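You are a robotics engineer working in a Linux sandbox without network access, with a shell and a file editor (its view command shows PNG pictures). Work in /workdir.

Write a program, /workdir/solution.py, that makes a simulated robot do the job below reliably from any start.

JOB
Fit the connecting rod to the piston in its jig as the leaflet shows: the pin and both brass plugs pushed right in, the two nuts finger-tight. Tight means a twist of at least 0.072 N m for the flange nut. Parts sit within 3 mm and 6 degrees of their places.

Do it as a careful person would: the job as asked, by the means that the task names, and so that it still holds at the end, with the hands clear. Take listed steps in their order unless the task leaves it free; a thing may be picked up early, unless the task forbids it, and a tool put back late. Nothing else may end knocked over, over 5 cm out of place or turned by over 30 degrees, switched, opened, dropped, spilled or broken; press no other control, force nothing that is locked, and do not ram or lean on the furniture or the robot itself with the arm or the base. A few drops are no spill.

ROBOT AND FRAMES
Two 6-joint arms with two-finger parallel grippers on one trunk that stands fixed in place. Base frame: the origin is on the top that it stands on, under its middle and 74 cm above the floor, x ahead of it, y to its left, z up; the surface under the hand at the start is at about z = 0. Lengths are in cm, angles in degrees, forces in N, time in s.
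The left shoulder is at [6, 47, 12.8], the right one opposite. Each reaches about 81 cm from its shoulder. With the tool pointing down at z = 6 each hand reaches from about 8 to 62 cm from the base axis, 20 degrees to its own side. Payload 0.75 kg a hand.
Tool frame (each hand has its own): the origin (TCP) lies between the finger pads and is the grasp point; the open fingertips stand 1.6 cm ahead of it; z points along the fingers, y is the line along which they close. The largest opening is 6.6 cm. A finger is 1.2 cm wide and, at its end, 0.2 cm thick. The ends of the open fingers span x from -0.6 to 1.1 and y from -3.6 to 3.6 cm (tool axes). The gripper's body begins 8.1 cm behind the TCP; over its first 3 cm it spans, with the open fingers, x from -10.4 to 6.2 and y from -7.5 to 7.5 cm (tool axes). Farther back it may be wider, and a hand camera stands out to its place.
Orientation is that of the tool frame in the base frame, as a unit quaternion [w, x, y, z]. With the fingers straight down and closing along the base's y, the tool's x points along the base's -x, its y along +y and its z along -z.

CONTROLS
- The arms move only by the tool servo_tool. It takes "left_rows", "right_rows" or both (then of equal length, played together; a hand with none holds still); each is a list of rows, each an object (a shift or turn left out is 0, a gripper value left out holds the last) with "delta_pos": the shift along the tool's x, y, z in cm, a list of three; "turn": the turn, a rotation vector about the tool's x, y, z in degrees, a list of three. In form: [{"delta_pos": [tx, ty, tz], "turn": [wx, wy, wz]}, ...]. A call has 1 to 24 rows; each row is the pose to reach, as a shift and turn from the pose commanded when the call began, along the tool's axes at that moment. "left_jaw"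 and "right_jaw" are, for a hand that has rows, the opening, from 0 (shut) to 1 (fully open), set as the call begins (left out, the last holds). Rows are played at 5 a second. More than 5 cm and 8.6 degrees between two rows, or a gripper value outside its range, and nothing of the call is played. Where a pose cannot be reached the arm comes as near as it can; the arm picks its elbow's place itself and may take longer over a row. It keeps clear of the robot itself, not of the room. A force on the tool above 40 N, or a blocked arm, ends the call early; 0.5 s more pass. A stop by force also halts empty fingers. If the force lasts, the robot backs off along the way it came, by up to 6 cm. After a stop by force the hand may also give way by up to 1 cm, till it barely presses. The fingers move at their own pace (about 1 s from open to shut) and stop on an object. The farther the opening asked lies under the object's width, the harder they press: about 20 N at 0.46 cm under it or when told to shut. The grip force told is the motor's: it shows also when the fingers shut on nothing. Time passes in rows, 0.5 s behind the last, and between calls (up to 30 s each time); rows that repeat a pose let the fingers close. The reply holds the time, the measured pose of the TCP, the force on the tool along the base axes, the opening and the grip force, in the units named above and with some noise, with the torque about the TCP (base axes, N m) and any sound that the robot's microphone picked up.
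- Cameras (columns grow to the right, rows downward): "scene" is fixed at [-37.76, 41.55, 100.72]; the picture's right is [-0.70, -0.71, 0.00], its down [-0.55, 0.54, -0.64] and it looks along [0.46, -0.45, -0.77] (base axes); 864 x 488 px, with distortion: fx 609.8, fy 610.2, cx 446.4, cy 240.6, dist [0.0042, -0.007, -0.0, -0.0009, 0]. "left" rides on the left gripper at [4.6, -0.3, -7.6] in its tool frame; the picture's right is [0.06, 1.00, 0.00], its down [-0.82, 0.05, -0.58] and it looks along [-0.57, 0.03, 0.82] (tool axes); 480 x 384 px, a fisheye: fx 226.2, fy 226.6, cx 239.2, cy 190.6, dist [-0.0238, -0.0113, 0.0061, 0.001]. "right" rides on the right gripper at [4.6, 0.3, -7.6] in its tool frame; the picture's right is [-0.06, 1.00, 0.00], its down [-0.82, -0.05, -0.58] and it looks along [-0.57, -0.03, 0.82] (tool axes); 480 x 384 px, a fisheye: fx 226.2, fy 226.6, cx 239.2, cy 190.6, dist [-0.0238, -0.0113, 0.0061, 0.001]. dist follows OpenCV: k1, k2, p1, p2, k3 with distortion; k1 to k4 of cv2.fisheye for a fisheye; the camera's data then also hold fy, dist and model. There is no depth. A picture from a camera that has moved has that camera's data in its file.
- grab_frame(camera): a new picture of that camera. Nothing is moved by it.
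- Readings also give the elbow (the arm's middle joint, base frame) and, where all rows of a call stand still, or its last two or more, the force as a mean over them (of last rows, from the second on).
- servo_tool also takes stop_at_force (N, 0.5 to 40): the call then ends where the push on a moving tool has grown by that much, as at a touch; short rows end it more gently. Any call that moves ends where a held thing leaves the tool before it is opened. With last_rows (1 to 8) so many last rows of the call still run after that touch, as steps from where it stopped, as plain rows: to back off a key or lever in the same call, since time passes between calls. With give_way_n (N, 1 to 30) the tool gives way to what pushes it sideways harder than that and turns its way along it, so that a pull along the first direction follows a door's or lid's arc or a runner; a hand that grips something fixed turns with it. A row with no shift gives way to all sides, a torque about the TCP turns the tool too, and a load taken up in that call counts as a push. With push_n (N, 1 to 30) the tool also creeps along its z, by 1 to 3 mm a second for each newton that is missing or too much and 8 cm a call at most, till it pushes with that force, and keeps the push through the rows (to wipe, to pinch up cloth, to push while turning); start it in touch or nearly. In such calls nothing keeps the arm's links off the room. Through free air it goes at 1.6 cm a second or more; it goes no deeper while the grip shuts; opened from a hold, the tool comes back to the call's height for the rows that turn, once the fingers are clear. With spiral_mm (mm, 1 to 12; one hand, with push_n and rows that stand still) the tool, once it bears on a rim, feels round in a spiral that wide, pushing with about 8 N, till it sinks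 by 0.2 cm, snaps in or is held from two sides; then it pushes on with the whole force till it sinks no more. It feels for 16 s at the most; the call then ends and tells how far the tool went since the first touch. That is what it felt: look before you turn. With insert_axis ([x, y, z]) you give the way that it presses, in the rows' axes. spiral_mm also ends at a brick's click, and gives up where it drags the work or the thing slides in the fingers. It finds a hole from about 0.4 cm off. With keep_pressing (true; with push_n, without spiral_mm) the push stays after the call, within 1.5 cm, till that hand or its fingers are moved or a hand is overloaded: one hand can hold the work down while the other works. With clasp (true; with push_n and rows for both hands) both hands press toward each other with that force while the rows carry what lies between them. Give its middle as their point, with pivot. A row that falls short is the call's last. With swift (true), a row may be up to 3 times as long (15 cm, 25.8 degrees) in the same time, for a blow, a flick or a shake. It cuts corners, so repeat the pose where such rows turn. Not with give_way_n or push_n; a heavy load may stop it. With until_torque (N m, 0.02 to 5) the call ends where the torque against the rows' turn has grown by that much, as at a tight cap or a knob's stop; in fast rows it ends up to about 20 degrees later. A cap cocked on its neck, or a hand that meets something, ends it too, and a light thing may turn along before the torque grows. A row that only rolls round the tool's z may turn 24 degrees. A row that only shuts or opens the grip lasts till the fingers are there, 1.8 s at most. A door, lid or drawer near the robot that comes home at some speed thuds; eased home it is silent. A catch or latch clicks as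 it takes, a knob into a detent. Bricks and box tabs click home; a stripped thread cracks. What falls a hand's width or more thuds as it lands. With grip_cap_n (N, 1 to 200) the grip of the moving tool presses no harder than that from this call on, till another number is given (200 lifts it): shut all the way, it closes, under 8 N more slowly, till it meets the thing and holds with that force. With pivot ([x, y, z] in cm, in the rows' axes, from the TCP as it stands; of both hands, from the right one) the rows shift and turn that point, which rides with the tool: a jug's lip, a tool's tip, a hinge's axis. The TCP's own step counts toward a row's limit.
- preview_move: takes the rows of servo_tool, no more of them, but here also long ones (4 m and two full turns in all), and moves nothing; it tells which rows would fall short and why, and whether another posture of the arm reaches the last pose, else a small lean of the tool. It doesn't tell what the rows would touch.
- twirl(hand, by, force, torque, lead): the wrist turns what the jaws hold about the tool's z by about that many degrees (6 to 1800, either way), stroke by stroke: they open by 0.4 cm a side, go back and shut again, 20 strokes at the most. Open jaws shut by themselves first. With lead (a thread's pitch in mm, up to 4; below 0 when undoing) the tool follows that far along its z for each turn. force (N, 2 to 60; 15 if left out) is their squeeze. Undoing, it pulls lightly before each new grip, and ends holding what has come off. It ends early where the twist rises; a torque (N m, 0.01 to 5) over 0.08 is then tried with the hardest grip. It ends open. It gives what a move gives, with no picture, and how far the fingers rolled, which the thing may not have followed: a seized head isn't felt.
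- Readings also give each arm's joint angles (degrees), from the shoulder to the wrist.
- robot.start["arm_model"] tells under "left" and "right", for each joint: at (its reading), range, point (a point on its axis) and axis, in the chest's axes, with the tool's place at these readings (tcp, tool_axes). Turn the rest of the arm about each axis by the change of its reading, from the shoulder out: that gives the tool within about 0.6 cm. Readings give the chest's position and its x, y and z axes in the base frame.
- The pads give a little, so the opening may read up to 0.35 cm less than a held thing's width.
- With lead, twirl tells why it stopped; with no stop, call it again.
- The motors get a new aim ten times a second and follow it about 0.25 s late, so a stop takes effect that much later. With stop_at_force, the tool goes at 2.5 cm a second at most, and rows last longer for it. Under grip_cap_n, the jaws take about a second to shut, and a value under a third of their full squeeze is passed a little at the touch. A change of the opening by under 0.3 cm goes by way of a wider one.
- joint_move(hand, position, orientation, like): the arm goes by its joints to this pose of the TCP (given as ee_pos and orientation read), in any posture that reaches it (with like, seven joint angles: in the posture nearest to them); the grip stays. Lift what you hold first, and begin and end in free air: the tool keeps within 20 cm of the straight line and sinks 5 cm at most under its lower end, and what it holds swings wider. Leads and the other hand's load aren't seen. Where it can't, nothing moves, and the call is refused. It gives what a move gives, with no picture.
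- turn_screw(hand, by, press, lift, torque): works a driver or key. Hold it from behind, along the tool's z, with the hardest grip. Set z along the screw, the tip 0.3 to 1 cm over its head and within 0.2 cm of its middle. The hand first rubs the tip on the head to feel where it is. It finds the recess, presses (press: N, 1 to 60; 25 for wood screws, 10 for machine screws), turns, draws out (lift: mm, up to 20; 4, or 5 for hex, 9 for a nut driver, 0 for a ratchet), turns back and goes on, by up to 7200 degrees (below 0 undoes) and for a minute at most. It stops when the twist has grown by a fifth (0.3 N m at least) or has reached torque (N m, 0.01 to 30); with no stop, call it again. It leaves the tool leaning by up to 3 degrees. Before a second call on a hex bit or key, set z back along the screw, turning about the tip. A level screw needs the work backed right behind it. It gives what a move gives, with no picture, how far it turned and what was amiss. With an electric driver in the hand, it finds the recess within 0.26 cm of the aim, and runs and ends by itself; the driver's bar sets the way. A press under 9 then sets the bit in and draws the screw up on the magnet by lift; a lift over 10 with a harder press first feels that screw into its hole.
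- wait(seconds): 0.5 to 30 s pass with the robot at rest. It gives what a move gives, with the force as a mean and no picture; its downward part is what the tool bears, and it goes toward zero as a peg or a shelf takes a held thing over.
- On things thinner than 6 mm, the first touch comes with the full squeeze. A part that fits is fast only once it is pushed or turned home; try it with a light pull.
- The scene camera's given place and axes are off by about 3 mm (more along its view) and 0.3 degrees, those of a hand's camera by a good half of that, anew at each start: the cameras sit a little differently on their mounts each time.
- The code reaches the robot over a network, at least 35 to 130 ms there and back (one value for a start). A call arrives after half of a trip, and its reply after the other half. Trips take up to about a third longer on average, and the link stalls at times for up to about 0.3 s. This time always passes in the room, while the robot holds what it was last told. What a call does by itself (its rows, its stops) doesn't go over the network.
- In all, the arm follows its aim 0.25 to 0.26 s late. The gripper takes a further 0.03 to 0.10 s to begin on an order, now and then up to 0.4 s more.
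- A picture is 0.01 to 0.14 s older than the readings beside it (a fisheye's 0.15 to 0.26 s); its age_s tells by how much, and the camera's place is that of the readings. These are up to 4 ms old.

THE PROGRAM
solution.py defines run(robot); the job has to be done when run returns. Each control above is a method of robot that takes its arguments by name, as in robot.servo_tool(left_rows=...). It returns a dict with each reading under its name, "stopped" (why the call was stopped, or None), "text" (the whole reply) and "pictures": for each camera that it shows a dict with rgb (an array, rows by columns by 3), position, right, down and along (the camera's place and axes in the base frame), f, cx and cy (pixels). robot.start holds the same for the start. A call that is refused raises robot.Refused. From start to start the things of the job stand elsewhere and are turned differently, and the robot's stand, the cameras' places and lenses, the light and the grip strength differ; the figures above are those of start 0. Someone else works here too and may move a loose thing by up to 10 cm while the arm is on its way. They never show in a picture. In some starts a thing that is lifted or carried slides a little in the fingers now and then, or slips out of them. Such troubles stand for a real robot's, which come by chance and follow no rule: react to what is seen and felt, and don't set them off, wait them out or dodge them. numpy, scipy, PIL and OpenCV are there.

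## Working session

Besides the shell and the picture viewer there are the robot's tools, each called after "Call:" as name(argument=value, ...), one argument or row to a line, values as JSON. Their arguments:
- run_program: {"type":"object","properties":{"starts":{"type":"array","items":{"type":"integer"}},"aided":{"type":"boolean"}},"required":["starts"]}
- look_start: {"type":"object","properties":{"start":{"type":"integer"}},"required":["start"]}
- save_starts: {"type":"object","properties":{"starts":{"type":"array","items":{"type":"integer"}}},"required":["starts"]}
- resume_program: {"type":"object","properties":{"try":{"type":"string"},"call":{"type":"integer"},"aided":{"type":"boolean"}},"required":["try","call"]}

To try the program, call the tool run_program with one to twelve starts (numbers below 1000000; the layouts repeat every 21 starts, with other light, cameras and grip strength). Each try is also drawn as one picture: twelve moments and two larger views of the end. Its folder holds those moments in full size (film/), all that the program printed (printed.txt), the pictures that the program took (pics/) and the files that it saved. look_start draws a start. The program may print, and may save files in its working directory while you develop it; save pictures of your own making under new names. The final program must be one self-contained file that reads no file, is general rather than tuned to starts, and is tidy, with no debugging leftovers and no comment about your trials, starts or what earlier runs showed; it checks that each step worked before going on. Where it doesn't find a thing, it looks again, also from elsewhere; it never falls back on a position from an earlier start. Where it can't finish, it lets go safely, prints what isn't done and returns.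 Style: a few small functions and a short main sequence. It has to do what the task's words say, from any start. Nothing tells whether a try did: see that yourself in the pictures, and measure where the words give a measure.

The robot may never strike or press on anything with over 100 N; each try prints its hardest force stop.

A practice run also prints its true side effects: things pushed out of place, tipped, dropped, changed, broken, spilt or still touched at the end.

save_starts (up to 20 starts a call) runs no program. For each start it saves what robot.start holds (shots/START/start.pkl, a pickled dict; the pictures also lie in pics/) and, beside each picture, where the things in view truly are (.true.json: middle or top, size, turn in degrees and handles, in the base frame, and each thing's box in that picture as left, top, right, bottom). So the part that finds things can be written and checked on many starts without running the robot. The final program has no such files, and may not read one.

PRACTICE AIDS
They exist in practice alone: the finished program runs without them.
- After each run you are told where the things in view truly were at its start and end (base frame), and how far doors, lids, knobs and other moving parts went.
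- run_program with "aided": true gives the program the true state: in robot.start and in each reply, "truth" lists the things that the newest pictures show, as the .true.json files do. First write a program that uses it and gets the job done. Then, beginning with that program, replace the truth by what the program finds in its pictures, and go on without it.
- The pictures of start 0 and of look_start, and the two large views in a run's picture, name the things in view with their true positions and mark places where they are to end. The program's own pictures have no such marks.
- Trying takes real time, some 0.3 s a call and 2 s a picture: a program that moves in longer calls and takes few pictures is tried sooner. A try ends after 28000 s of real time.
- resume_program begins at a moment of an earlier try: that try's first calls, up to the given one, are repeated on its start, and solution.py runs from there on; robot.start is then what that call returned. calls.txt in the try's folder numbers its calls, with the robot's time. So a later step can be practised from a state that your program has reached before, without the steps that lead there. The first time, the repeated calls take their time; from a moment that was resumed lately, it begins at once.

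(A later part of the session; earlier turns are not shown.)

```bash
cd /workdir; cat dev.py tmp/driver.py offline.py t_46.py; cat t_hand.py | head -60; nproc; free -g
```

```text
import sys; sys.path.insert(0,'/workdir')
import os; os.environ['OMP_NUM_THREADS']=os.environ['OPENBLAS_NUM_THREADS']='1'
import asm,pickle,time,traceback
from asm import *
np.set_printoptions(precision=2,suppress=True,linewidth=250)
NAMES={'connecting rod':'connecting rod','pin':'gudgeon pin','plug':'pin plug','rod shell':'rod shell','mandrel':'setting mandrel','rod cap':'rod cap','nut':'flange nut'}
TRACE=None
class Log:
    """wraps the robot: counts calls, logs to log.txt"""
    def __init__(s,robot,first=0):
        s.r=robot; s.start=robot.start; s.n=first; s.f=open('log.txt','w',buffering=1); s.Refused=robot.Refused; s.t=0; s.truth={}; s.fresh={}; s.station=None; s.npic=0; s.keep=[]; s.shots=[]; s.kf=open('keep.pkl','wb')
        asm.note=s.note; s.see(robot.start)
    def note(s,*a):
        a=list(a)
        if a[0] in('in hand','examine','last look','pushed','believed','inserted') and s.fresh:
            a+=['TRUE',s.tell(NAMES[a[1]])]
            if a[0]=='pushed': a+=[s.tell('gudgeon pin'),s.tell('piston')]
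        if a[0]=='jig offset' and s.station.load and s.fresh:
            l=s.station.load; m=apply(l.arm.tool@l.pose,(l.part.shape.points.max(0)+l.part.shape.points.min(0))/2)+s.offset()-a[2]
            t=[t['centre'] for t in s.fresh.get(NAMES[l.part.name],[])]
            if t: a+=['ERR',min([m-x for x in t],key=norm)]
        if a[0]=='piston': a+=[s.tell('piston')]
        if a[0] in('in hand','pushed','examine','last look'): s.keep.append((s.n,a[0],a[1],s.shots[-(2 if a[0]=='examine' else 1):],s.station.load and s.station.load.pose,s.fresh)); pickle.dump(s.keep[-1],s.kf); s.keep.pop(); s.kf.flush()
        print(f'[{s.n} {s.t:.0f}s]',*[round(float(x),2) if isinstance(x,(float,np.floating)) else x for x in a],file=s.f)
    def offset(s): return np.r_[np.array(s.truth['piston'][0]['centre'][:2])-s.station.jig[:2,3],0]
    def tell(s,n): return [(t['centre'],t['yaw'],t['tilt']) for t in s.fresh.get(n,[])]
    def see(s,r):
        if r.get('truth'):
            d={}
            for t in r['truth']: d.setdefault(t['name'],[]).append(t)
            s.truth.update(d); s.fresh=d
    def __getattr__(s,k):
        if k.startswith('__'): raise AttributeError(k)
        def call(**kw):
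            s.n+=1
            try: r=getattr(s.r,k)(**kw)
            except s.Refused as e: s.note('!! REFUSED',str(e)[:300]); raise
            s.t=r.get('time_s',s.t); s.see(r)
            if k=='grab_frame' and s.station and kw['camera']!='scene':
                a=s.station.arms[kw['camera']=='right']; s.shots=s.shots[-2:]+[(a.name,a.joints,a.gap,r['pictures'][a.name])]
            if k!='grab_frame':
                ex=[l[:200] for l in r['text'].split('\n') if not l.strip().startswith(('left_','right_','chest','time_s','stops so')) and 'joints allow' not in l]
                ex=[l for l in ex if 'stops so far' not in l]
                if ex or r['stopped']: s.note('!!',k,ex)
                if TRACE and TRACE(s):
                    s.n+=1; s.fresh={}; s.see(s.r.grab_frame(camera='scene')); a=s.station.busy
                    print('   trace',*[f"{n[-4:]} {t['centre']} {t['yaw']}" for n in('pin plug','gudgeon pin','connecting rod','piston') for t in s.fresh.get(n,[])],a and r[a.name+'_force'],a and r[a.name+'_torque'],file=s.f)
            return r
        return call
    def show(s,*names):
        s.fresh={}; s.grab_frame(camera='scene')
        for n in names: s.note('TRUTH',n,s.tell(n))
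def state(a): return f"{a.name} p{a.tool[:3,3]} aim{a.aim[:3,3]-a.tool[:3,3]} gap {a.gap} grip {a.reply[a.name+'_grip_force']} F{a.reply.get(a.name+'_mean force',a.reply[a.name+'_force'])} T{a.reply[a.name+'_torque']}"
def drive(robot,resume=None):
    """Runs asm.run with logging and a checkpoint after each part; resume=(run folder, number of parts done)"""
    log=Log(robot); done=[]; install=asm.install; init=Station.__init__; old=None
    if resume:
        n,old,olddone=pickle.load(open(f'/workdir/runs/{resume[0]}/cp{resume[1]}.pkl','rb')); log.n=n
    def new_init(st,r):
        init(st,r); log.station=st
        if old:
            st.__dict__.update({k:v for k,v in old.__dict__.items() if k!='refused'}); st.set_known(); st.holder=getattr(old,'holder',getattr(old,'holder_pose',None)); st.leads=[(ROD,st.holder[:3,3])]*(not olddone); st.unfitted=[ROD,PIN,PLUG,PLUG,SHELL,MANDREL,CAP,NUT,NUT][len(olddone):]
            for a in st.arms: a.robot=r
    Station.__init__=new_init
    if old:
        real={k:getattr(Station,k) for k in('survey','calibrate','find_holder')}
        for k in real: setattr(Station,k,lambda st:None)
    def checkpoint(st):
        keep=st.refused,st.room; st.refused=st.room=None
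        for a in st.arms: a.robot=None
        pickle.dump((log.n,st,done),open(f'cp{len(done)}.pkl','wb')); st.refused,st.room=keep
        for a in st.arms: a.robot=log
        log.note('CHECKPOINT',len(done),'cpu',time.process_time())
    def new_install(st,part,*a,**k):
        if old and len(done)<len(olddone): done.append(olddone[len(done)]); return done[-1]
        if old:
            for key,f in real.items(): setattr(Station,key,f)
        if not done: log.note('cal',[x.error for x in st.arms],six(st.jig)); checkpoint(st)
        log.note('=== STEP',part.name); T=install(st,part,*a,**k); done.append(T); checkpoint(st); return T
    asm.install=new_install
    big=asm.big_end
    asm.big_end=lambda st: st.jig if old and len(done)<len(olddone) else big(st)
    push=asm.push_home
    asm.push_home=lambda *a: True if old and len(done)<len(olddone) else push(*a)
    try: asm.run(log)
    except BaseException: log.note('CRASH',traceback.format_exc()); raise
    log.note('END')
import sys; sys.path.insert(0,'/workdir')
from dev import drive
def run(robot): drive(robot)
from asm import *
import pickle,time
from sheet import sheet
np.set_printoptions(precision=2,suppress=True,linewidth=170)
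class Fake:
    def __init__(s,r): s.start=r
def load(path):
    out,truth=pickle.load(open(path,'rb')); arms={n:Arm(Fake(out[0][1]),n) for n in('left','right')}; pics=[]
    for n,r,p,tag in out:
        if n=='scene': continue
        arms[n].reply=r; pic=Picture(p,arms[n]); pic.tag=tag; pics.append(pic)
    return arms,pics,truth
def draw(p,uvs,scale=3,box=None,flip=True):
    im=cv2.resize(p.rgb[:,:,::-1],None,fx=scale,fy=scale,interpolation=cv2.INTER_CUBIC)
    for uv,col in zip(uvs,[(0,0,255),(255,255,0),(0,255,255),(255,0,255)]*5):
        for u,v in uv: cv2.circle(im,(int(((u+.5)*scale-.5)*8),int(((v+.5)*scale-.5)*8)),6,col,-1,cv2.LINE_AA,3)
    if box is not None: b=np.maximum((np.array(box)*scale).astype(int),0); im=im[b[1]:b[3],b[0]:b[2]]
    return np.ascontiguousarray(im[::-1,::-1]) if flip else im
def closeup(p,uvs,size=400,pad=8):
    uv=np.vstack(uvs)
    if not len(uv): return draw(p,[],size/480)
    c=(uv.max(0)+uv.min(0))/2; h=(uv.max(0)-uv.min(0)).max()/2+pad
    return draw(p,uvs,size/2/h,[c[0]-h,c[1]-h,c[0]+h,c[1]+h])
TRUTH=pickle.load(open('/workdir/truth.pkl','rb'))
import json,glob
def run_pictures(run):
    """Pictures rebuilt from a run folder"""
    class R: pass
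    arms={}; pics=[]
    for n in('left','right'):
        a=Arm.__new__(Arm); a.name=n; a.side=1 if n=='left' else -1; a.shoulder=at(6,47*a.side,12.79); a.mount=MOUNTS[n]; a.error=np.zeros(12); arms[n]=a
    for f in sorted(glob.glob(f'/workdir/runs/{run}/pics/*.json')):
        n=f.split('_')[-1][:-5]
        if n not in arms: continue
        d=json.load(open(f)); d['rgb']=cv2.imread(f[:-5]+'.png')[:,:,::-1].copy(); C=np.eye(4); C[:3]=np.array([d['right'],d['down'],d['along'],d['position']]).T
        T=C@inv(MOUNTS[n]); x,y,z,w=Rotation.from_matrix(T[:3,:3]).as_quat(); a=arms[n]
        a.reply={n+'_orientation':[w,x,y,z],n+'_ee_pos':T[:3,3],n+'_gripper_width':6.58}; p=Picture(d,a); p.file=f; pics.append(p)
    return list(arms.values()),pics
def station(s):
    st,out,truth=pickle.load(open(glob.glob(f'/workdir/runs/02[56]_start{21+s}/out.pkl')[0],'rb')); st.fitted=0; [a.__dict__.setdefault("trail",[]) for a in st.arms]; st.set_known(); return st,out,truth
def put_arm(a,T):
    a.sent=a.shoulder@forward(a.joints_for(T)); x,y,z,w=Rotation.from_matrix(a.sent[:3,:3]).as_quat(); a.reply=dict(a.reply); a.reply[a.name+'_orientation']=[w,x,y,z]; a.reply[a.name+'_ee_pos']=a.sent[:3,3]
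def checkpoint(run,k):
    n,st,done=pickle.load(open(f'/workdir/runs/{run}/cp{k}.pkl','rb')); st.set_known(); return st
def pictures_of(run,calls,st,gap=6.58):
    """Pictures of some calls, with the calibrated arms of a station"""
    grabs=[int(l.split()[0]) for l in open(f'/workdir/runs/{run}/calls.txt') if 'grab_frame' in l]
    files=sorted([f for f in glob.glob(f'/workdir/runs/{run}/pics/*.json') if not f.split('/')[-1].startswith('000_')],key=lambda f:int(f.split('/')[-1].split('_')[0]))
    assert len(files)==len(grabs),(len(files),len(grabs)); pics=[]
    for c in calls:
        f=files[grabs.index(c)]; n=f.split('_')[-1][:-5]
        d=json.load(open(f)); d['rgb']=cv2.imread(f[:-5]+'.png')[:,:,::-1].copy(); C=np.eye(4); C[:3]=np.array([d['right'],d['down'],d['along'],d['position']]).T
        T=C@inv(MOUNTS[n]); x,y,z,w=Rotation.from_matrix(T[:3,:3]).as_quat(); a=st.arms[n=='right']
        a.reply={n+'_orientation':[w,x,y,z],n+'_ee_pos':T[:3,3],n+'_gripper_width':gap}; p=Picture(d,a); p.file=f; pics.append(p)
    return pics
from t_hand import *
run='038_start46'; st=checkpoint(run,4)
pics=pictures_of(run,[414,416,418],st); part=SHELL
merit,T=recognise(pics,part,np.array([19.5,-15,1])); print(merit,six(T))
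room=st.room_about(pics,part,T); print('floor',room.floor)
G=part.spare+part.grips
for c,a,g,tool in grips_at(room,st.arms,part,T,G)[:12]: print(round(c,1),a.name,G.index(g),tool[:3,2],round(room.cost(a,tool),1),round(a.strain(tool),1))
seats=top_seats(st.jig@at(z=SPLIT),2.2,.5)
print(Planner(st,part,seats).choose(room,T,3)[:2])
ims=[closeup(p,[p.outline(part.shape,T)[1]],400,50) for p in pics]
i,j=cells(T[:3,3]); H=room.heights[i-80:i+80,j-80:j+80][::-1,::-1]
ims.append(cv2.resize(cv2.applyColorMap(np.uint8(np.sqrt(H/28)*255),cv2.COLORMAP_JET),(400,400),interpolation=0))
cv2.imwrite('tmp/a.png',np.hstack([cv2.resize(i,(400,400)) for i in ims]))
from offline import *
import sys
def kept(run):
    f=open(f'runs/{run}/keep.pkl','rb'); out=[]
    while True:
        try: out.append(pickle.load(f))
        except Exception: return out
def pic(st,shot):
    name,q,gap,data=shot; a=st.arms[name=='right']; p=Picture.__new__(Picture)
    p.rgb,p.arm,p.joints,p.gap=data['rgb'],a,q,gap; p.focal,p.centre=np.array([data['f'],data['fy']]),np.array([data['cx'],data['cy']]); p.lens=[*data['dist'][::-1],1]; return p
PARTS={p.name:p for p in(ROD,PIN,PLUG,SHELL,MANDREL,CAP,NUT)}
if __name__=='__main__':
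    ims=[]
    for run,n in(('037_start0',106),('037_start19',109),('037_start13',143),('037_start1',210),('037_start3',386),('037_start3',390)):
        st=checkpoint(run,0); K=kept(run); i=[j for j,k in enumerate(K) if k[0]==n and k[1]=='in hand'][0]; k=K[i]; p=pic(st,k[3][0]); part=PARTS[k[2]]
        after=[kk for kk in K[i+1:] if kk[1]=='in hand'][0]
        a=p.outline(part.shape,p.tool@k[4])[1]; b=p.outline(part.shape,p.tool@after[4])[1]
        uv=np.vstack([a,b]); c=(uv.max(0)+uv.min(0))/2; h=(uv.max(0)-uv.min(0)).max()/2+10; box=[c[0]-h,c[1]-h,c[0]+h,c[1]+h]
        ims+=[cv2.resize(draw(p,u,200/h,box),(400,400)) for u in([],[a,b])]
    cv2.imwrite('tmp/a.png',np.vstack([np.hstack(ims[i:i+4]) for i in range(0,len(ims),4)]))
2
               total        used        free      shared  buff/cache   available
Mem:               3           0           2           0           0           3
Swap:              0           0           0
```

```bash
cd /workdir; grep -h "choose" runs/03[678]_*/log.txt | awk '{for(i=1;i<=NF;i++) if($i ~ /^[0-9]+\.[0-9]+$|^[0-9]+$/){print int($i/5)*5; break}}' | sort -n | uniq -c; grep -h "choose" runs/03[78]_*/log.txt | awk '{for(i=3;i<=NF;i++) if($i ~ /^[0-9]+\.[0-9]+$|^[0-9]+$/){ if($i>40) print; break}}' | cut -c1-150; echo; grep -h "inserted nut" runs/038_*/log.txt | cut -c1-120
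```

```text
    120 0
     14 5
     36 10
     13 15
      1 20
      2 25
      3 30
      1 35
      2 45
      1 50
      1 55
      1 70
      2 75
      2 80
      4 90
      1 95
      1 100
      1 105
      2 120
     13 150
[246 500s] choose plug 74.74 ('left', 30, array([   0.5 ,  -15.  ,    0.8 , -116.4 , -116.4 ,   20.53]))
[262 540s] choose plug 75.97 ('left', 30, array([   0.5 ,  -15.  ,    0.8 , -116.4 , -116.4 ,   20.53]))
[279 583s] choose plug 95.44 ('left', 14, array([ -3.  , -15.  ,   0.8 , 173.87,  46.59,   0.  ]))
[299 631s] choose plug 94.99 ('left', 30, array([   0.5 ,  -15.  ,    0.8 , -116.4 , -116.4 ,   20.53]))
[814 1646s] choose nut 55.16 ('right', 38, array([  8.  , -15.  ,   0.76, -72.95, -72.95,  66.84]))
[833 1694s] choose nut 53.98 ('right', 39, array([  3.57, -18.75,   0.76, -85.33,  49.27, -45.14]))
[398 882s] choose plug 107.45 ('left', 14, array([ 32.  ,   2.5 ,   0.68, 157.8 ,   4.91, -27.82]))
[296 584s] choose rod shell 92.22 ('left', 38, array([28.5 , -4.5 ,  1.55,  0.  ,  0.  ,  0.  ]))
[418 843s] choose rod shell 150 None
[452 924s] choose rod shell 150 None
[458 942s] choose rod shell 150 None
[464 958s] choose rod shell 150 None
[470 974s] choose rod shell 150 None
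[476 990s] choose rod shell 150 None
[482 1006s] choose rod shell 150 None
[488 1023s] choose rod shell 150 None
[494 1041s] choose rod shell 150 None
[500 1059s] choose rod shell 150 None
[506 1078s] choose rod shell 150 None
[512 1096s] choose rod shell 150 None
[518 1115s] choose rod shell 150 None
[507 1051s] choose nut 77.99 ('right', 39, array([ 39.  ,  -1.  ,   1.  , 155.88,  90.  ,   0.  ]))
[511 1088s] choose nut 80.77 ('left', 40, array([ 28.5 ,  -1.  ,   1.  , 173.87, -46.59,  -0.  ]))
[519 1144s] choose nut 82.62 ('right', 20, array([  39.  ,   -1.  ,    1.  , -173.87,   46.59,   -0.  ]))
[538 1210s] choose nut 103.77 ('left', 40, array([ 28.5 ,  -1.  ,   1.  , 173.87, -46.59,  -0.  ]))
[546 1260s] choose nut 93.18 ('right', 39, array([ 39.  ,  -1.  ,   1.  , 155.88,  90.  ,   0.  ]))
[566 1333s] choose nut 120.99 ('right', 25, array([  39.  ,    9.5 ,    1.  ,   46.59, -173.87,   -0.  ]))
[583 1390s] choose nut 123.14 ('left', 40, array([ 28.5 ,  -1.  ,   1.  , 173.87, -46.59,  -0.  ]))
[591 1447s] choose nut 91.93 ('right', 44, array([ 39.  ,   9.5 ,   1.  , 155.88, -90.  ,  -0.  ]))
[629 1545s] choose nut 45.63 ('left', 39, array([ 38.5 ,   6.  ,   0.76, -72.95,  72.95, -66.84]))
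[575 1193s] choose nut 46.09 ('right', 3, array([  7.5, -15. ,   0. ,   0. ,   0. ,   0. ]))

[486 959s] inserted nut -0.04 (0, 0) [ 0.2  -0.05  0.38] [ 0.08 -0.05  0.06] TRUE [([30.8, 19.1, 0.5], -147.0, 0), ([28.
[517 1021s] inserted nut 0.0 (0, 0) [ 0.31 -0.1   1.04] [-0.1  -0.09  0.75] TRUE [([30.8, 19.1, 0.5], -147.0, 0), ([11.4
[622 1216s] inserted nut -0.01 (0, 0) [ 0.34 -0.04  0.36] [ 0.1  -0.05  0.09] TRUE [([28.7, -4.3, 0.6], -89.0, 0), ([11.
[656 1284s] inserted nut 0.04 (0, 0) [0.22 0.07 1.25] [-0.03  0.05  0.79] TRUE [([16.6, -10.1, 20.9], 31.0, 1), ([11.4, 
[604 1308s] inserted nut 0.01 (0, 0) [0.3  0.   1.02] [0.07 0.01 0.76] TRUE [([-0.5, -25.6, 0.5], -112.0, 0), ([13.4, 0.
[699 1495s] inserted nut 0.01 (0, 0) [ 0.33 -0.02  1.14] [ 0.06 -0.01  0.76] TRUE [([18.5, 0.0, 20.7], -30.0, 0), ([13.4
[536 1055s] inserted nut 0.01 (0, 0) [0.23 0.02 1.1 ] [0.08 0.02 0.76] TRUE [([13.5, 0.0, 20.7], 150.0, 0), ([13.5, -23.
[634 1262s] inserted nut -0.05 (0, 0) [0.36 0.05 1.  ] [0.07 0.04 0.7 ] TRUE [([13.5, 0.0, 19.9], 133.0, 0), ([18.6, 0.0
[468 971s] inserted nut 0.05 (0, 0) [ 0.3  -0.04  1.21] [ 0.09 -0.05  0.8 ] TRUE [([13.5, 0.1, 20.9], 121.0, 3), ([3.2, 
[619 1522s] inserted nut 0.06 (0, 0) [-0.   -0.66 -0.26] [-0.01  0.01 -0.16] TRUE [([38.7, 9.7, 0.6], -32.0, 178), ([3.2
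[651 1615s] inserted nut 0.05 (0, 0) [-0.06 -0.36  0.19] [-0.08 -0.13 -0.23] TRUE [([38.3, 6.5, 0.7], -87.0, 96), ([3.2,
[683 1682s] inserted nut -0.06 (0, 0) [ 0.38 -0.03  0.55] [-0.13 -0.01  0.08] TRUE [([35.3, 2.7, 0.9], -178.0, 18), ([3.
[725 1755s] inserted nut 0.07 (0, 0) [0.26 0.01 1.12] [-0.07  0.02  0.82] TRUE [([13.4, 0.0, 20.7], 120.0, 1), ([3.2, -3
[832 1960s] inserted nut -0.05 (0, 0) [0.09 0.06 1.12] [0.09 0.06 0.7 ] TRUE [([13.4, 0.0, 19.9], 107.0, 0), ([18.5, 0.0
[661 1263s] inserted nut 0.03 (0, 0) [ 0.4  -0.21  0.43] [ 0.04 -0.2   0.13] TRUE [([34.0, 21.6, 0.5], 25.0, 0), ([32.2,
[707 1344s] inserted nut 0.08 (0, 0) [0.4  0.09 1.15] [-0.01  0.08  0.83] TRUE [([34.0, 21.6, 0.5], 25.0, 0), ([16.5, -5
[805 1528s] inserted nut -0.03 (0, 0) [ 0.16 -0.19  0.33] [-0.11 -0.17  0.07] TRUE [([32.0, -4.3, 0.6], -29.0, 1), ([16.
[841 1599s] inserted nut 0.02 (0, 0) [0.38 0.13 1.04] [0.05 0.12 0.77] TRUE [([21.6, -5.1, 20.7], 151.0, 1), ([16.5, -5.
[541 1062s] inserted nut -0.03 (0, 0) [0.38 0.09 1.02] [0.08 0.09 0.72] TRUE [([5.6, -19.4, 0.5], -69.0, 0), ([13.4, 0.0
[642 1257s] inserted nut -0.01 (0, 0) [0.48 0.04 1.06] [0.08 0.03 0.74] TRUE [([18.6, 0.0, 20.7], 89.0, 0), ([13.5, 0.0,
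[568 1086s] inserted nut 0.07 (0, 0) [ 0.08 -0.    1.11] [-0.05 -0.01  0.82] TRUE [([21.6, 10.4, 0.5], -45.0, 0), ([11.4
[659 1273s] inserted nut -0.03 (0, 0) [ 0.16 -0.    0.36] [0.09 0.02 0.07] TRUE [([27.8, -1.0, 0.6], 30.0, 1), ([11.5, -
[692 1336s] inserted nut -0.07 (0, 0) [0.37 0.04 0.96] [0.03 0.04 0.68] TRUE [([16.5, -10.0, 20.7], 30.0, 0), ([11.4, -1
[600 1238s] inserted nut 0.02 (0, 0) [0.58 0.19 0.86] [0.05 0.18 0.12] TRUE [([2.8, -18.1, 0.5], 156.0, 0), ([7.7, -14.7
[632 1313s] inserted nut 0.01 (0, 0) [0.26 0.07 1.08] [0.04 0.07 0.76] TRUE [([13.5, -5.0, 20.7], 150.0, 0), ([7.7, -14.
[743 1542s] inserted nut -0.03 (0, 0) [0.23 0.1  0.98] [0.11 0.09 0.72] TRUE [([13.5, -5.0, 19.9], 134.0, 0), ([18.6, -5
```

```bash
cd /workdir; grep -n "STEP nut" runs/038_start49/log.txt; awk '/STEP nut/{c++} c>=1' runs/038_start49/log.txt | grep -vE "route|views|settle|jig offset" | cut -c1-200 | sed -E 's/ +/ /g' | head -120
```

```text
463:[439 907s] === STEP nut
796:[802 1898s] === STEP nut
[439 907s] === STEP nut
[439 907s] look for nut [ 14.7 -26.53 0.97]
[446 927s] spot nut 0.53 0.38 0.24 [ 14.53 -26.52 -0.02 -0.04 -0.07 -87.64]
[446 927s] choose nut 0.34 ('right', 0, False)
[448 937s] last look nut 0.34 [ 0.02 -0.02 -0. ] [ 0.05 0.19 -0.55] TRUE [([14.3, -26.4, 0.5], -1.0, 0), ([3.2, -30.9, 1.7], 64.0, 0)]
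[451 943s] advance 0.55 [ 0.06 0.11 -1.87] [0.0, 0.1, 0.7]
[452 944s] advance 1.1 [ 0.01 -0. -1.28] [0.0, -0.3, 1.5]
[453 945s] advance 1.65 [ 0.04 -0.06 -0.73] [0.4, 0.1, 1.8]
[454 946s] advance 2.09 [ 0.02 -0.11 -0.21] [0.1, 0.7, 0.8]
[455 947s] advance 2.22 [-0. -0.15 -0.04] [0.5, 0.6, 1.3]
[456 949s] gripped nut 1.23 [ 0.08 -0.05 0.03 0.04 0.09 0.08]
[458 951s] in hand nut 1.23 1.15 0.4 [-0.1 0.06 -2.05] TRUE [([14.0, -27.1, 5.5], 3.0, 3), ([3.2, -30.9, 1.7], 64.0, 0)]
[461 957s] in hand nut 1.23 1.15 0.54 [-0.06 0.03 0.51] TRUE [([13.8, 0.2, 21.7], 121.0, 4), ([3.2, -30.9, 1.7], 64.0, 0)]
[466 969s] advance 0.55 [ 0.06 -0.06 -0.48] [1.0, 4.9, 2.0]
[467 970s] advance 0.84 [ 0.06 -0.03 -0.14] [0.8, 5.6, 1.3]
[468 971s] advance 0.94 [ 0.1 0. -0.05] [0.3, 4.3, 1.3]
[468 971s] inserted nut 0.05 (0, 0) [ 0.3 -0.04 1.21] [ 0.09 -0.05 0.8 ] TRUE [([13.5, 0.1, 20.9], 121.0, 3), ([3.2, -30.9, 1.7], 64.0, 0)]
[469 974s] stroke -128.7 253.4 False 0.66 [-0.16 -0.21 1.34] 1.23
[470 975s] !! servo_tool ['heard: thud']
[471 978s] hover [ 0.14 0.31 -0.26]
[472 979s] hover [ 0.11 0.16 -0.24]
[473 980s] hover [ 0.1 0.06 -0.26]
[474 981s] hover [ 0.05 -0.09 -0.26]
[475 982s] hover [ 0.06 -0.04 0.18]
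[478 988s] stroke -114.74 239.06 False 0.58 [-0.04 0.01 1.03] 0.0
[485 1002s] advance 0.55 [-0.1 0.03 -0.33] [1.1, 5.1, 2.3]
[486 1002s] advance 0.75 [-0.09 0.03 -0.25] [0.3, 4.2, 2.0]
[487 1004s] advance 0.9 [-0.08 0.13 -0.14] [0.4, 5.1, 2.4]
[488 1004s] advance 1.0 [-0.07 0.1 -0.07] [1.9, 5.2, 0.8]
[489 1005s] advance 1.1 [-0.05 0.12 0. ] [0.5, 5.2, 1.7]
[491 1015s] tightened False 32.3 0.72 0.71 [-0.01, 0.03, 0.0] [0.02, -0.07, 0.1]
[497 1026s] examine nut 0.07 [-0.1 -0.39 -0.12 0.28 -9.18 1.59] TRUE [([8.1, -2.7, 0.5], 8.0, 180), ([3.2, -30.9, 1.7], 64.0, 0)]
[497 1026s] TROUBLE nut the nut has not stayed on its stud
[501 1034s] examine nut 0.06 [-0.16 0.23 -0.29 -5.41 6.19 -0.6 ] TRUE [([8.1, -2.7, 0.5], 8.0, 180), ([3.2, -30.9, 1.7], 64.0, 0)]
[501 1034s] look for nut [13.74 -0.19 21.15]
[507 1051s] spot nut 0.6 0.42 0.3 [ 8.36 -2.82 1.02 -179.44 13.75 0.06]
[507 1051s] choose nut 77.99 ('right', 39, array([ 39. , -1. , 1. , 155.88, 90. , 0. ]))
[507 1051s] TROUBLE nut the right arm finds no free way
[507 1051s] look for nut [ 8.36 -2.82 1.02]
[511 1088s] spot nut 0.56 0.44 0.33 [ 8.35 -2.86 1.05 -84.11 159.11 -0.05]
[511 1088s] choose nut 80.77 ('left', 40, array([ 28.5 , -1. , 1. , 173.87, -46.59, -0. ]))
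[512 1122s] TROUBLE nut the left arm finds no free way
[512 1122s] look for nut [ 8.35 -2.86 1.05]
[519 1144s] spot nut 0.65 0.51 0.42 [ 8.39 -2.94 1.11 -25.73 -178.12 -0.06]
[519 1144s] choose nut 82.62 ('right', 20, array([ 39. , -1. , 1. , -173.87, 46.59, -0. ]))
[523 1179s] last look nut 0.45 [-0.04 0.07 -0.02] [-0.05 0.02 0.02] TRUE [([8.1, -2.7, 0.5], 8.0, 180), ([3.2, -30.9, 1.7], 64.0, 0)]
[526 1185s] advance 0.55 [-0.07 0.26 -1.67] [0.3, 0.5, 2.0]
[527 1186s] advance 1.1 [-0.05 0.24 -1.14] [0.0, 0.1, 2.0]
[528 1188s] advance 1.65 [-0.07 0.22 -0.58] [0.7, -1.9, 4.2]
[529 1189s] advance 2.02 [-0.08 0.08 -0.56] [-0.1, -10.1, 13.2]
[529 1189s] gripped nut 2.47 [-0.2 -0.05 0.54 -0.4 -0.18 0.14]
[531 1192s] TROUBLE nut the nut was not gripped well
[531 1192s] look for nut [ 8.39 -2.94 1.11]
[538 1210s] spot nut 0.56 0.45 0.33 [ 8.39 -2.84 0.95 -87.87 157.09 -0.04]
[538 1210s] choose nut 103.77 ('left', 40, array([ 28.5 , -1. , 1. , 173.87, -46.59, -0. ]))
[539 1240s] TROUBLE nut the left arm finds no free way
[539 1240s] look for nut [ 8.39 -2.84 0.95]
[546 1260s] spot nut 0.61 0.49 0.4 [ 8.39 -2.93 1.11 108.46 143.63 0.08]
[546 1260s] choose nut 93.18 ('right', 39, array([ 39. , -1. , 1. , 155.88, 90. , 0. ]))
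[551 1302s] last look nut 0.48 [-0.04 0.05 -0.01] [ 0.08 0.02 -0.34] TRUE [([8.1, -2.7, 0.5], 8.0, 180), ([3.2, -30.9, 1.7], 64.0, 0)]
[555 1310s] advance 0.55 [-0.01 0.27 -1.49] [0.6, 0.5, 1.4]
[556 1311s] advance 1.1 [-0.02 0.19 -1.08] [-1.1, -0.2, 1.0]
[557 1313s] advance 1.65 [-0.04 0.12 -0.57] [0.7, -0.1, 1.5]
[558 1314s] advance 2.0 [-0.07 0.09 -0.54] [-1.9, -7.1, 9.6]
[558 1314s] gripped nut 2.53 [-0.21 -0.09 0.5 0.1 -0.12 -0.28]
[560 1317s] TROUBLE nut the nut was not gripped well
[560 1317s] look for nut [ 8.39 -2.93 1.11]
[566 1333s] spot nut 0.53 0.43 0.33 [ 8.4 -2.85 1.01 83.11 -159.65 0.02]
[566 1333s] choose nut 120.99 ('right', 25, array([ 39. , 9.5 , 1. , 46.59, -173.87, -0. ]))
[569 1366s] last look nut 0.31 [-0.12 0.13 -0.01] [ 0.28 0.27 -1.83] TRUE [([8.1, -2.7, 0.5], 8.0, 180), ([3.2, -30.9, 1.7], 64.0, 0)]
[572 1372s] advance 0.55 [-0.14 0.31 -1.57] [-0.8, -1.5, 1.1]
[573 1373s] advance 1.1 [-0.08 0.18 -1.02] [0.0, -2.8, 0.5]
[574 1374s] advance 1.65 [-0.09 0.01 -0.76] [-0.1, -6.4, 5.3]
[575 1376s] advance 1.9 [-0.13 -0.12 -0.76] [-0.1, -9.6, 9.1]
[575 1376s] gripped nut 2.51 [ 0.59 0.16 0.49 -0.22 0.17 0.19]
[577 1378s] TROUBLE nut the nut was not gripped well
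[577 1378s] look for nut [ 8.4 -2.85 1.01]
[583 1390s] spot nut 0.51 0.43 0.31 [ 8.39 -2.86 0.97 152.94 -94.87 0.05]
[583 1390s] choose nut 123.14 ('left', 40, array([ 28.5 , -1. , 1. , 173.87, -46.59, -0. ]))
[584 1425s] TROUBLE nut the left arm finds no free way
[584 1425s] look for nut [ 8.39 -2.86 0.97]
[591 1447s] spot nut 0.59 0.51 0.42 [ 8.4 -2.92 1.09 -30.27 -177.41 -0. ]
[591 1447s] choose nut 91.93 ('right', 44, array([ 39. , 9.5 , 1. , 155.88, -90. , -0. ]))
[596 1484s] last look nut 0.31 [-0.04 0.12 -0.01] [ 0.17 -0.07 -1.09] TRUE [([8.1, -2.7, 0.5], 8.0, 180), ([3.2, -30.9, 1.7], 64.0, 0)]
[601 1494s] advance 0.55 [ 0.14 0.41 -1.62] [1.6, -1.3, 1.3]
[602 1496s] advance 1.1 [ 0.17 0.29 -1.16] [0.0, -1.7, 1.5]
[603 1497s] advance 1.65 [ 0.17 0.11 -0.55] [-0.8, -2.2, 1.8]
[604 1498s] advance 2.0 [ 0.2 -0.07 -0.36] [0.4, -2.4, 1.3]
[605 1499s] advance 2.2 [ 0.23 -0.18 -0.17] [-0.7, -3.0, 2.6]
[606 1500s] advance 2.3 [ 0.25 -0.2 -0.13] [-1.7, -3.3, 2.9]
[607 1501s] advance 2.4 [ 0.25 -0.24 -0.1 ] [-0.5, -3.7, 2.7]
[608 1502s] gripped nut 1.57 [ 0.2 -0.24 -0.14 0.03 0.09 0.21]
[610 1504s] in hand nut 1.57 1.15 0.43 [-0.05 0.05 0.92] TRUE [([8.1, -2.8, 5.0], 7.0, 179), ([3.2, -30.9, 1.7], 64.0, 0)]
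[613 1512s] in hand nut 1.57 1.15 0.42 [-0.01 0.03 1.25] TRUE [([38.5, 9.8, 3.1], -32.0, 179), ([3.2, -30.9, 1.7], 64.0, 0)]
[616 1519s] advance 0.55 [-0.04 -0.12 -1.36] [-0.1, 0.2, 1.3]
[617 1520s] advance 1.1 [-0.03 -0.04 -0.71] [0.4, 0.8, 1.0]
[618 1521s] advance 1.53 [-0.02 -0.06 -0.23] [0.8, 0.8, 0.7]
[619 1522s] advance 1.67 [ 0.02 0. -0.06] [-0.2, 1.7, 0.8]
[619 1522s] inserted nut 0.06 (0, 0) [-0. -0.66 -0.26] [-0.01 0.01 -0.16] TRUE [([38.7, 9.7, 0.6], -32.0, 178), ([3.2, -30.9, 1.7], 64.0, 0)]
[621 1525s] look for nut [38.98 9.49 0.79]
[629 1545s] spot nut 0.56 0.45 0.34 [ 39.08 9.22 1.14 -0.78 179.89 -0.01]
[629 1545s] choose nut 45.63 ('left', 39, array([ 38.5 , 6. , 0.76, -72.95, 72.95, -66.84]))
[632 1583s] last look nut 0.41 [-0.03 0.04 -0.02] [ 0.01 -0.03 -0.28] TRUE [([38.7, 9.7, 0.5], -32.0, 180), ([3.2, -30.9, 1.7], 64.0, 0)]
[635 1590s] advance 0.55 [-0.29 -0.11 -1.65] [-0.1, -1.2, 0.8]
[636 1591s] advance 1.1 [-0.19 -0.03 -1.02] [-0.4, -0.6, 1.4]
[637 1592s] advance 1.65 [-0.07 -0.01 -0.52] [0.9, -0.2, 1.9]
[638 1593s] advance 1.96 [ 0.02 -0.09 -0.2 ] [1.3, -0.3, 1.4]
[639 1594s] advance 2.09 [ 0.07 -0.08 -0.05] [0.4, 1.2, 0.9]
[640 1596s] gripped nut 1.55 [-0.1 -0.09 0.01 0.2 -0.34 0.03]
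[642 1598s] in hand nut 1.55 1.15 0.59 [-0.03 0.1 -0.26] TRUE [([38.0, 9.9, 4.3], -30.0, 178), ([3.2, -30.9, 1.7], 64.0, 0)]
[645 1605s] in hand nut 1.55 1.15 0.68 [0.01 0.04 0.09] TRUE [([38.4, 6.3, 3.2], -87.0, 96), ([3.2, -30.9, 1.7], 64.0, 0)]
[648 1611s] advance 0.55 [ 0.1 -0.04 -1.29] [-0.1, -0.3, 1.8]
[649 1613s] advance 1.1 [ 0.19 -0.08 -0.76] [0.8, -0.3, 1.9]
[650 1614s] advance 1.56 [ 0.21 -0.07 -0.27] [0.0, 0.3, 1.6]
[651 1615s] advance 1.72 [ 0.21 -0.08 -0.05] [-0.5, 1.6, 2.9]
[651 1615s] inserted nut 0.05 (0, 0) [-0.06 -0.36 0.19] [-0.08 -0.13 -0.23] TRUE [([38.3, 6.5, 0.7], -87.0, 96), ([3.2, -30.9, 1.7], 64.0, 0)]
[653 1618s] look for nut [38.65 6.07 0.87]
[659 1630s] spot nut 0.67 0.35 0.22 [38.11 6.21 0.76 26.12 91.95 21.42]
[659 1630s] choose nut 27.37 ('left', 6, array([ 35.5 , 2.5 , 0.25, 11.77, -11.77, 89.44]))
[661 1644s] last look nut 0.42 [-0.07 0.02 -0.02] [-0.07 -0.1 1.25] TRUE [([38.3, 6.6, 0.7], -88.0, 94), ([3.2, -30.9, 1.7], 64.0, 0)]
```

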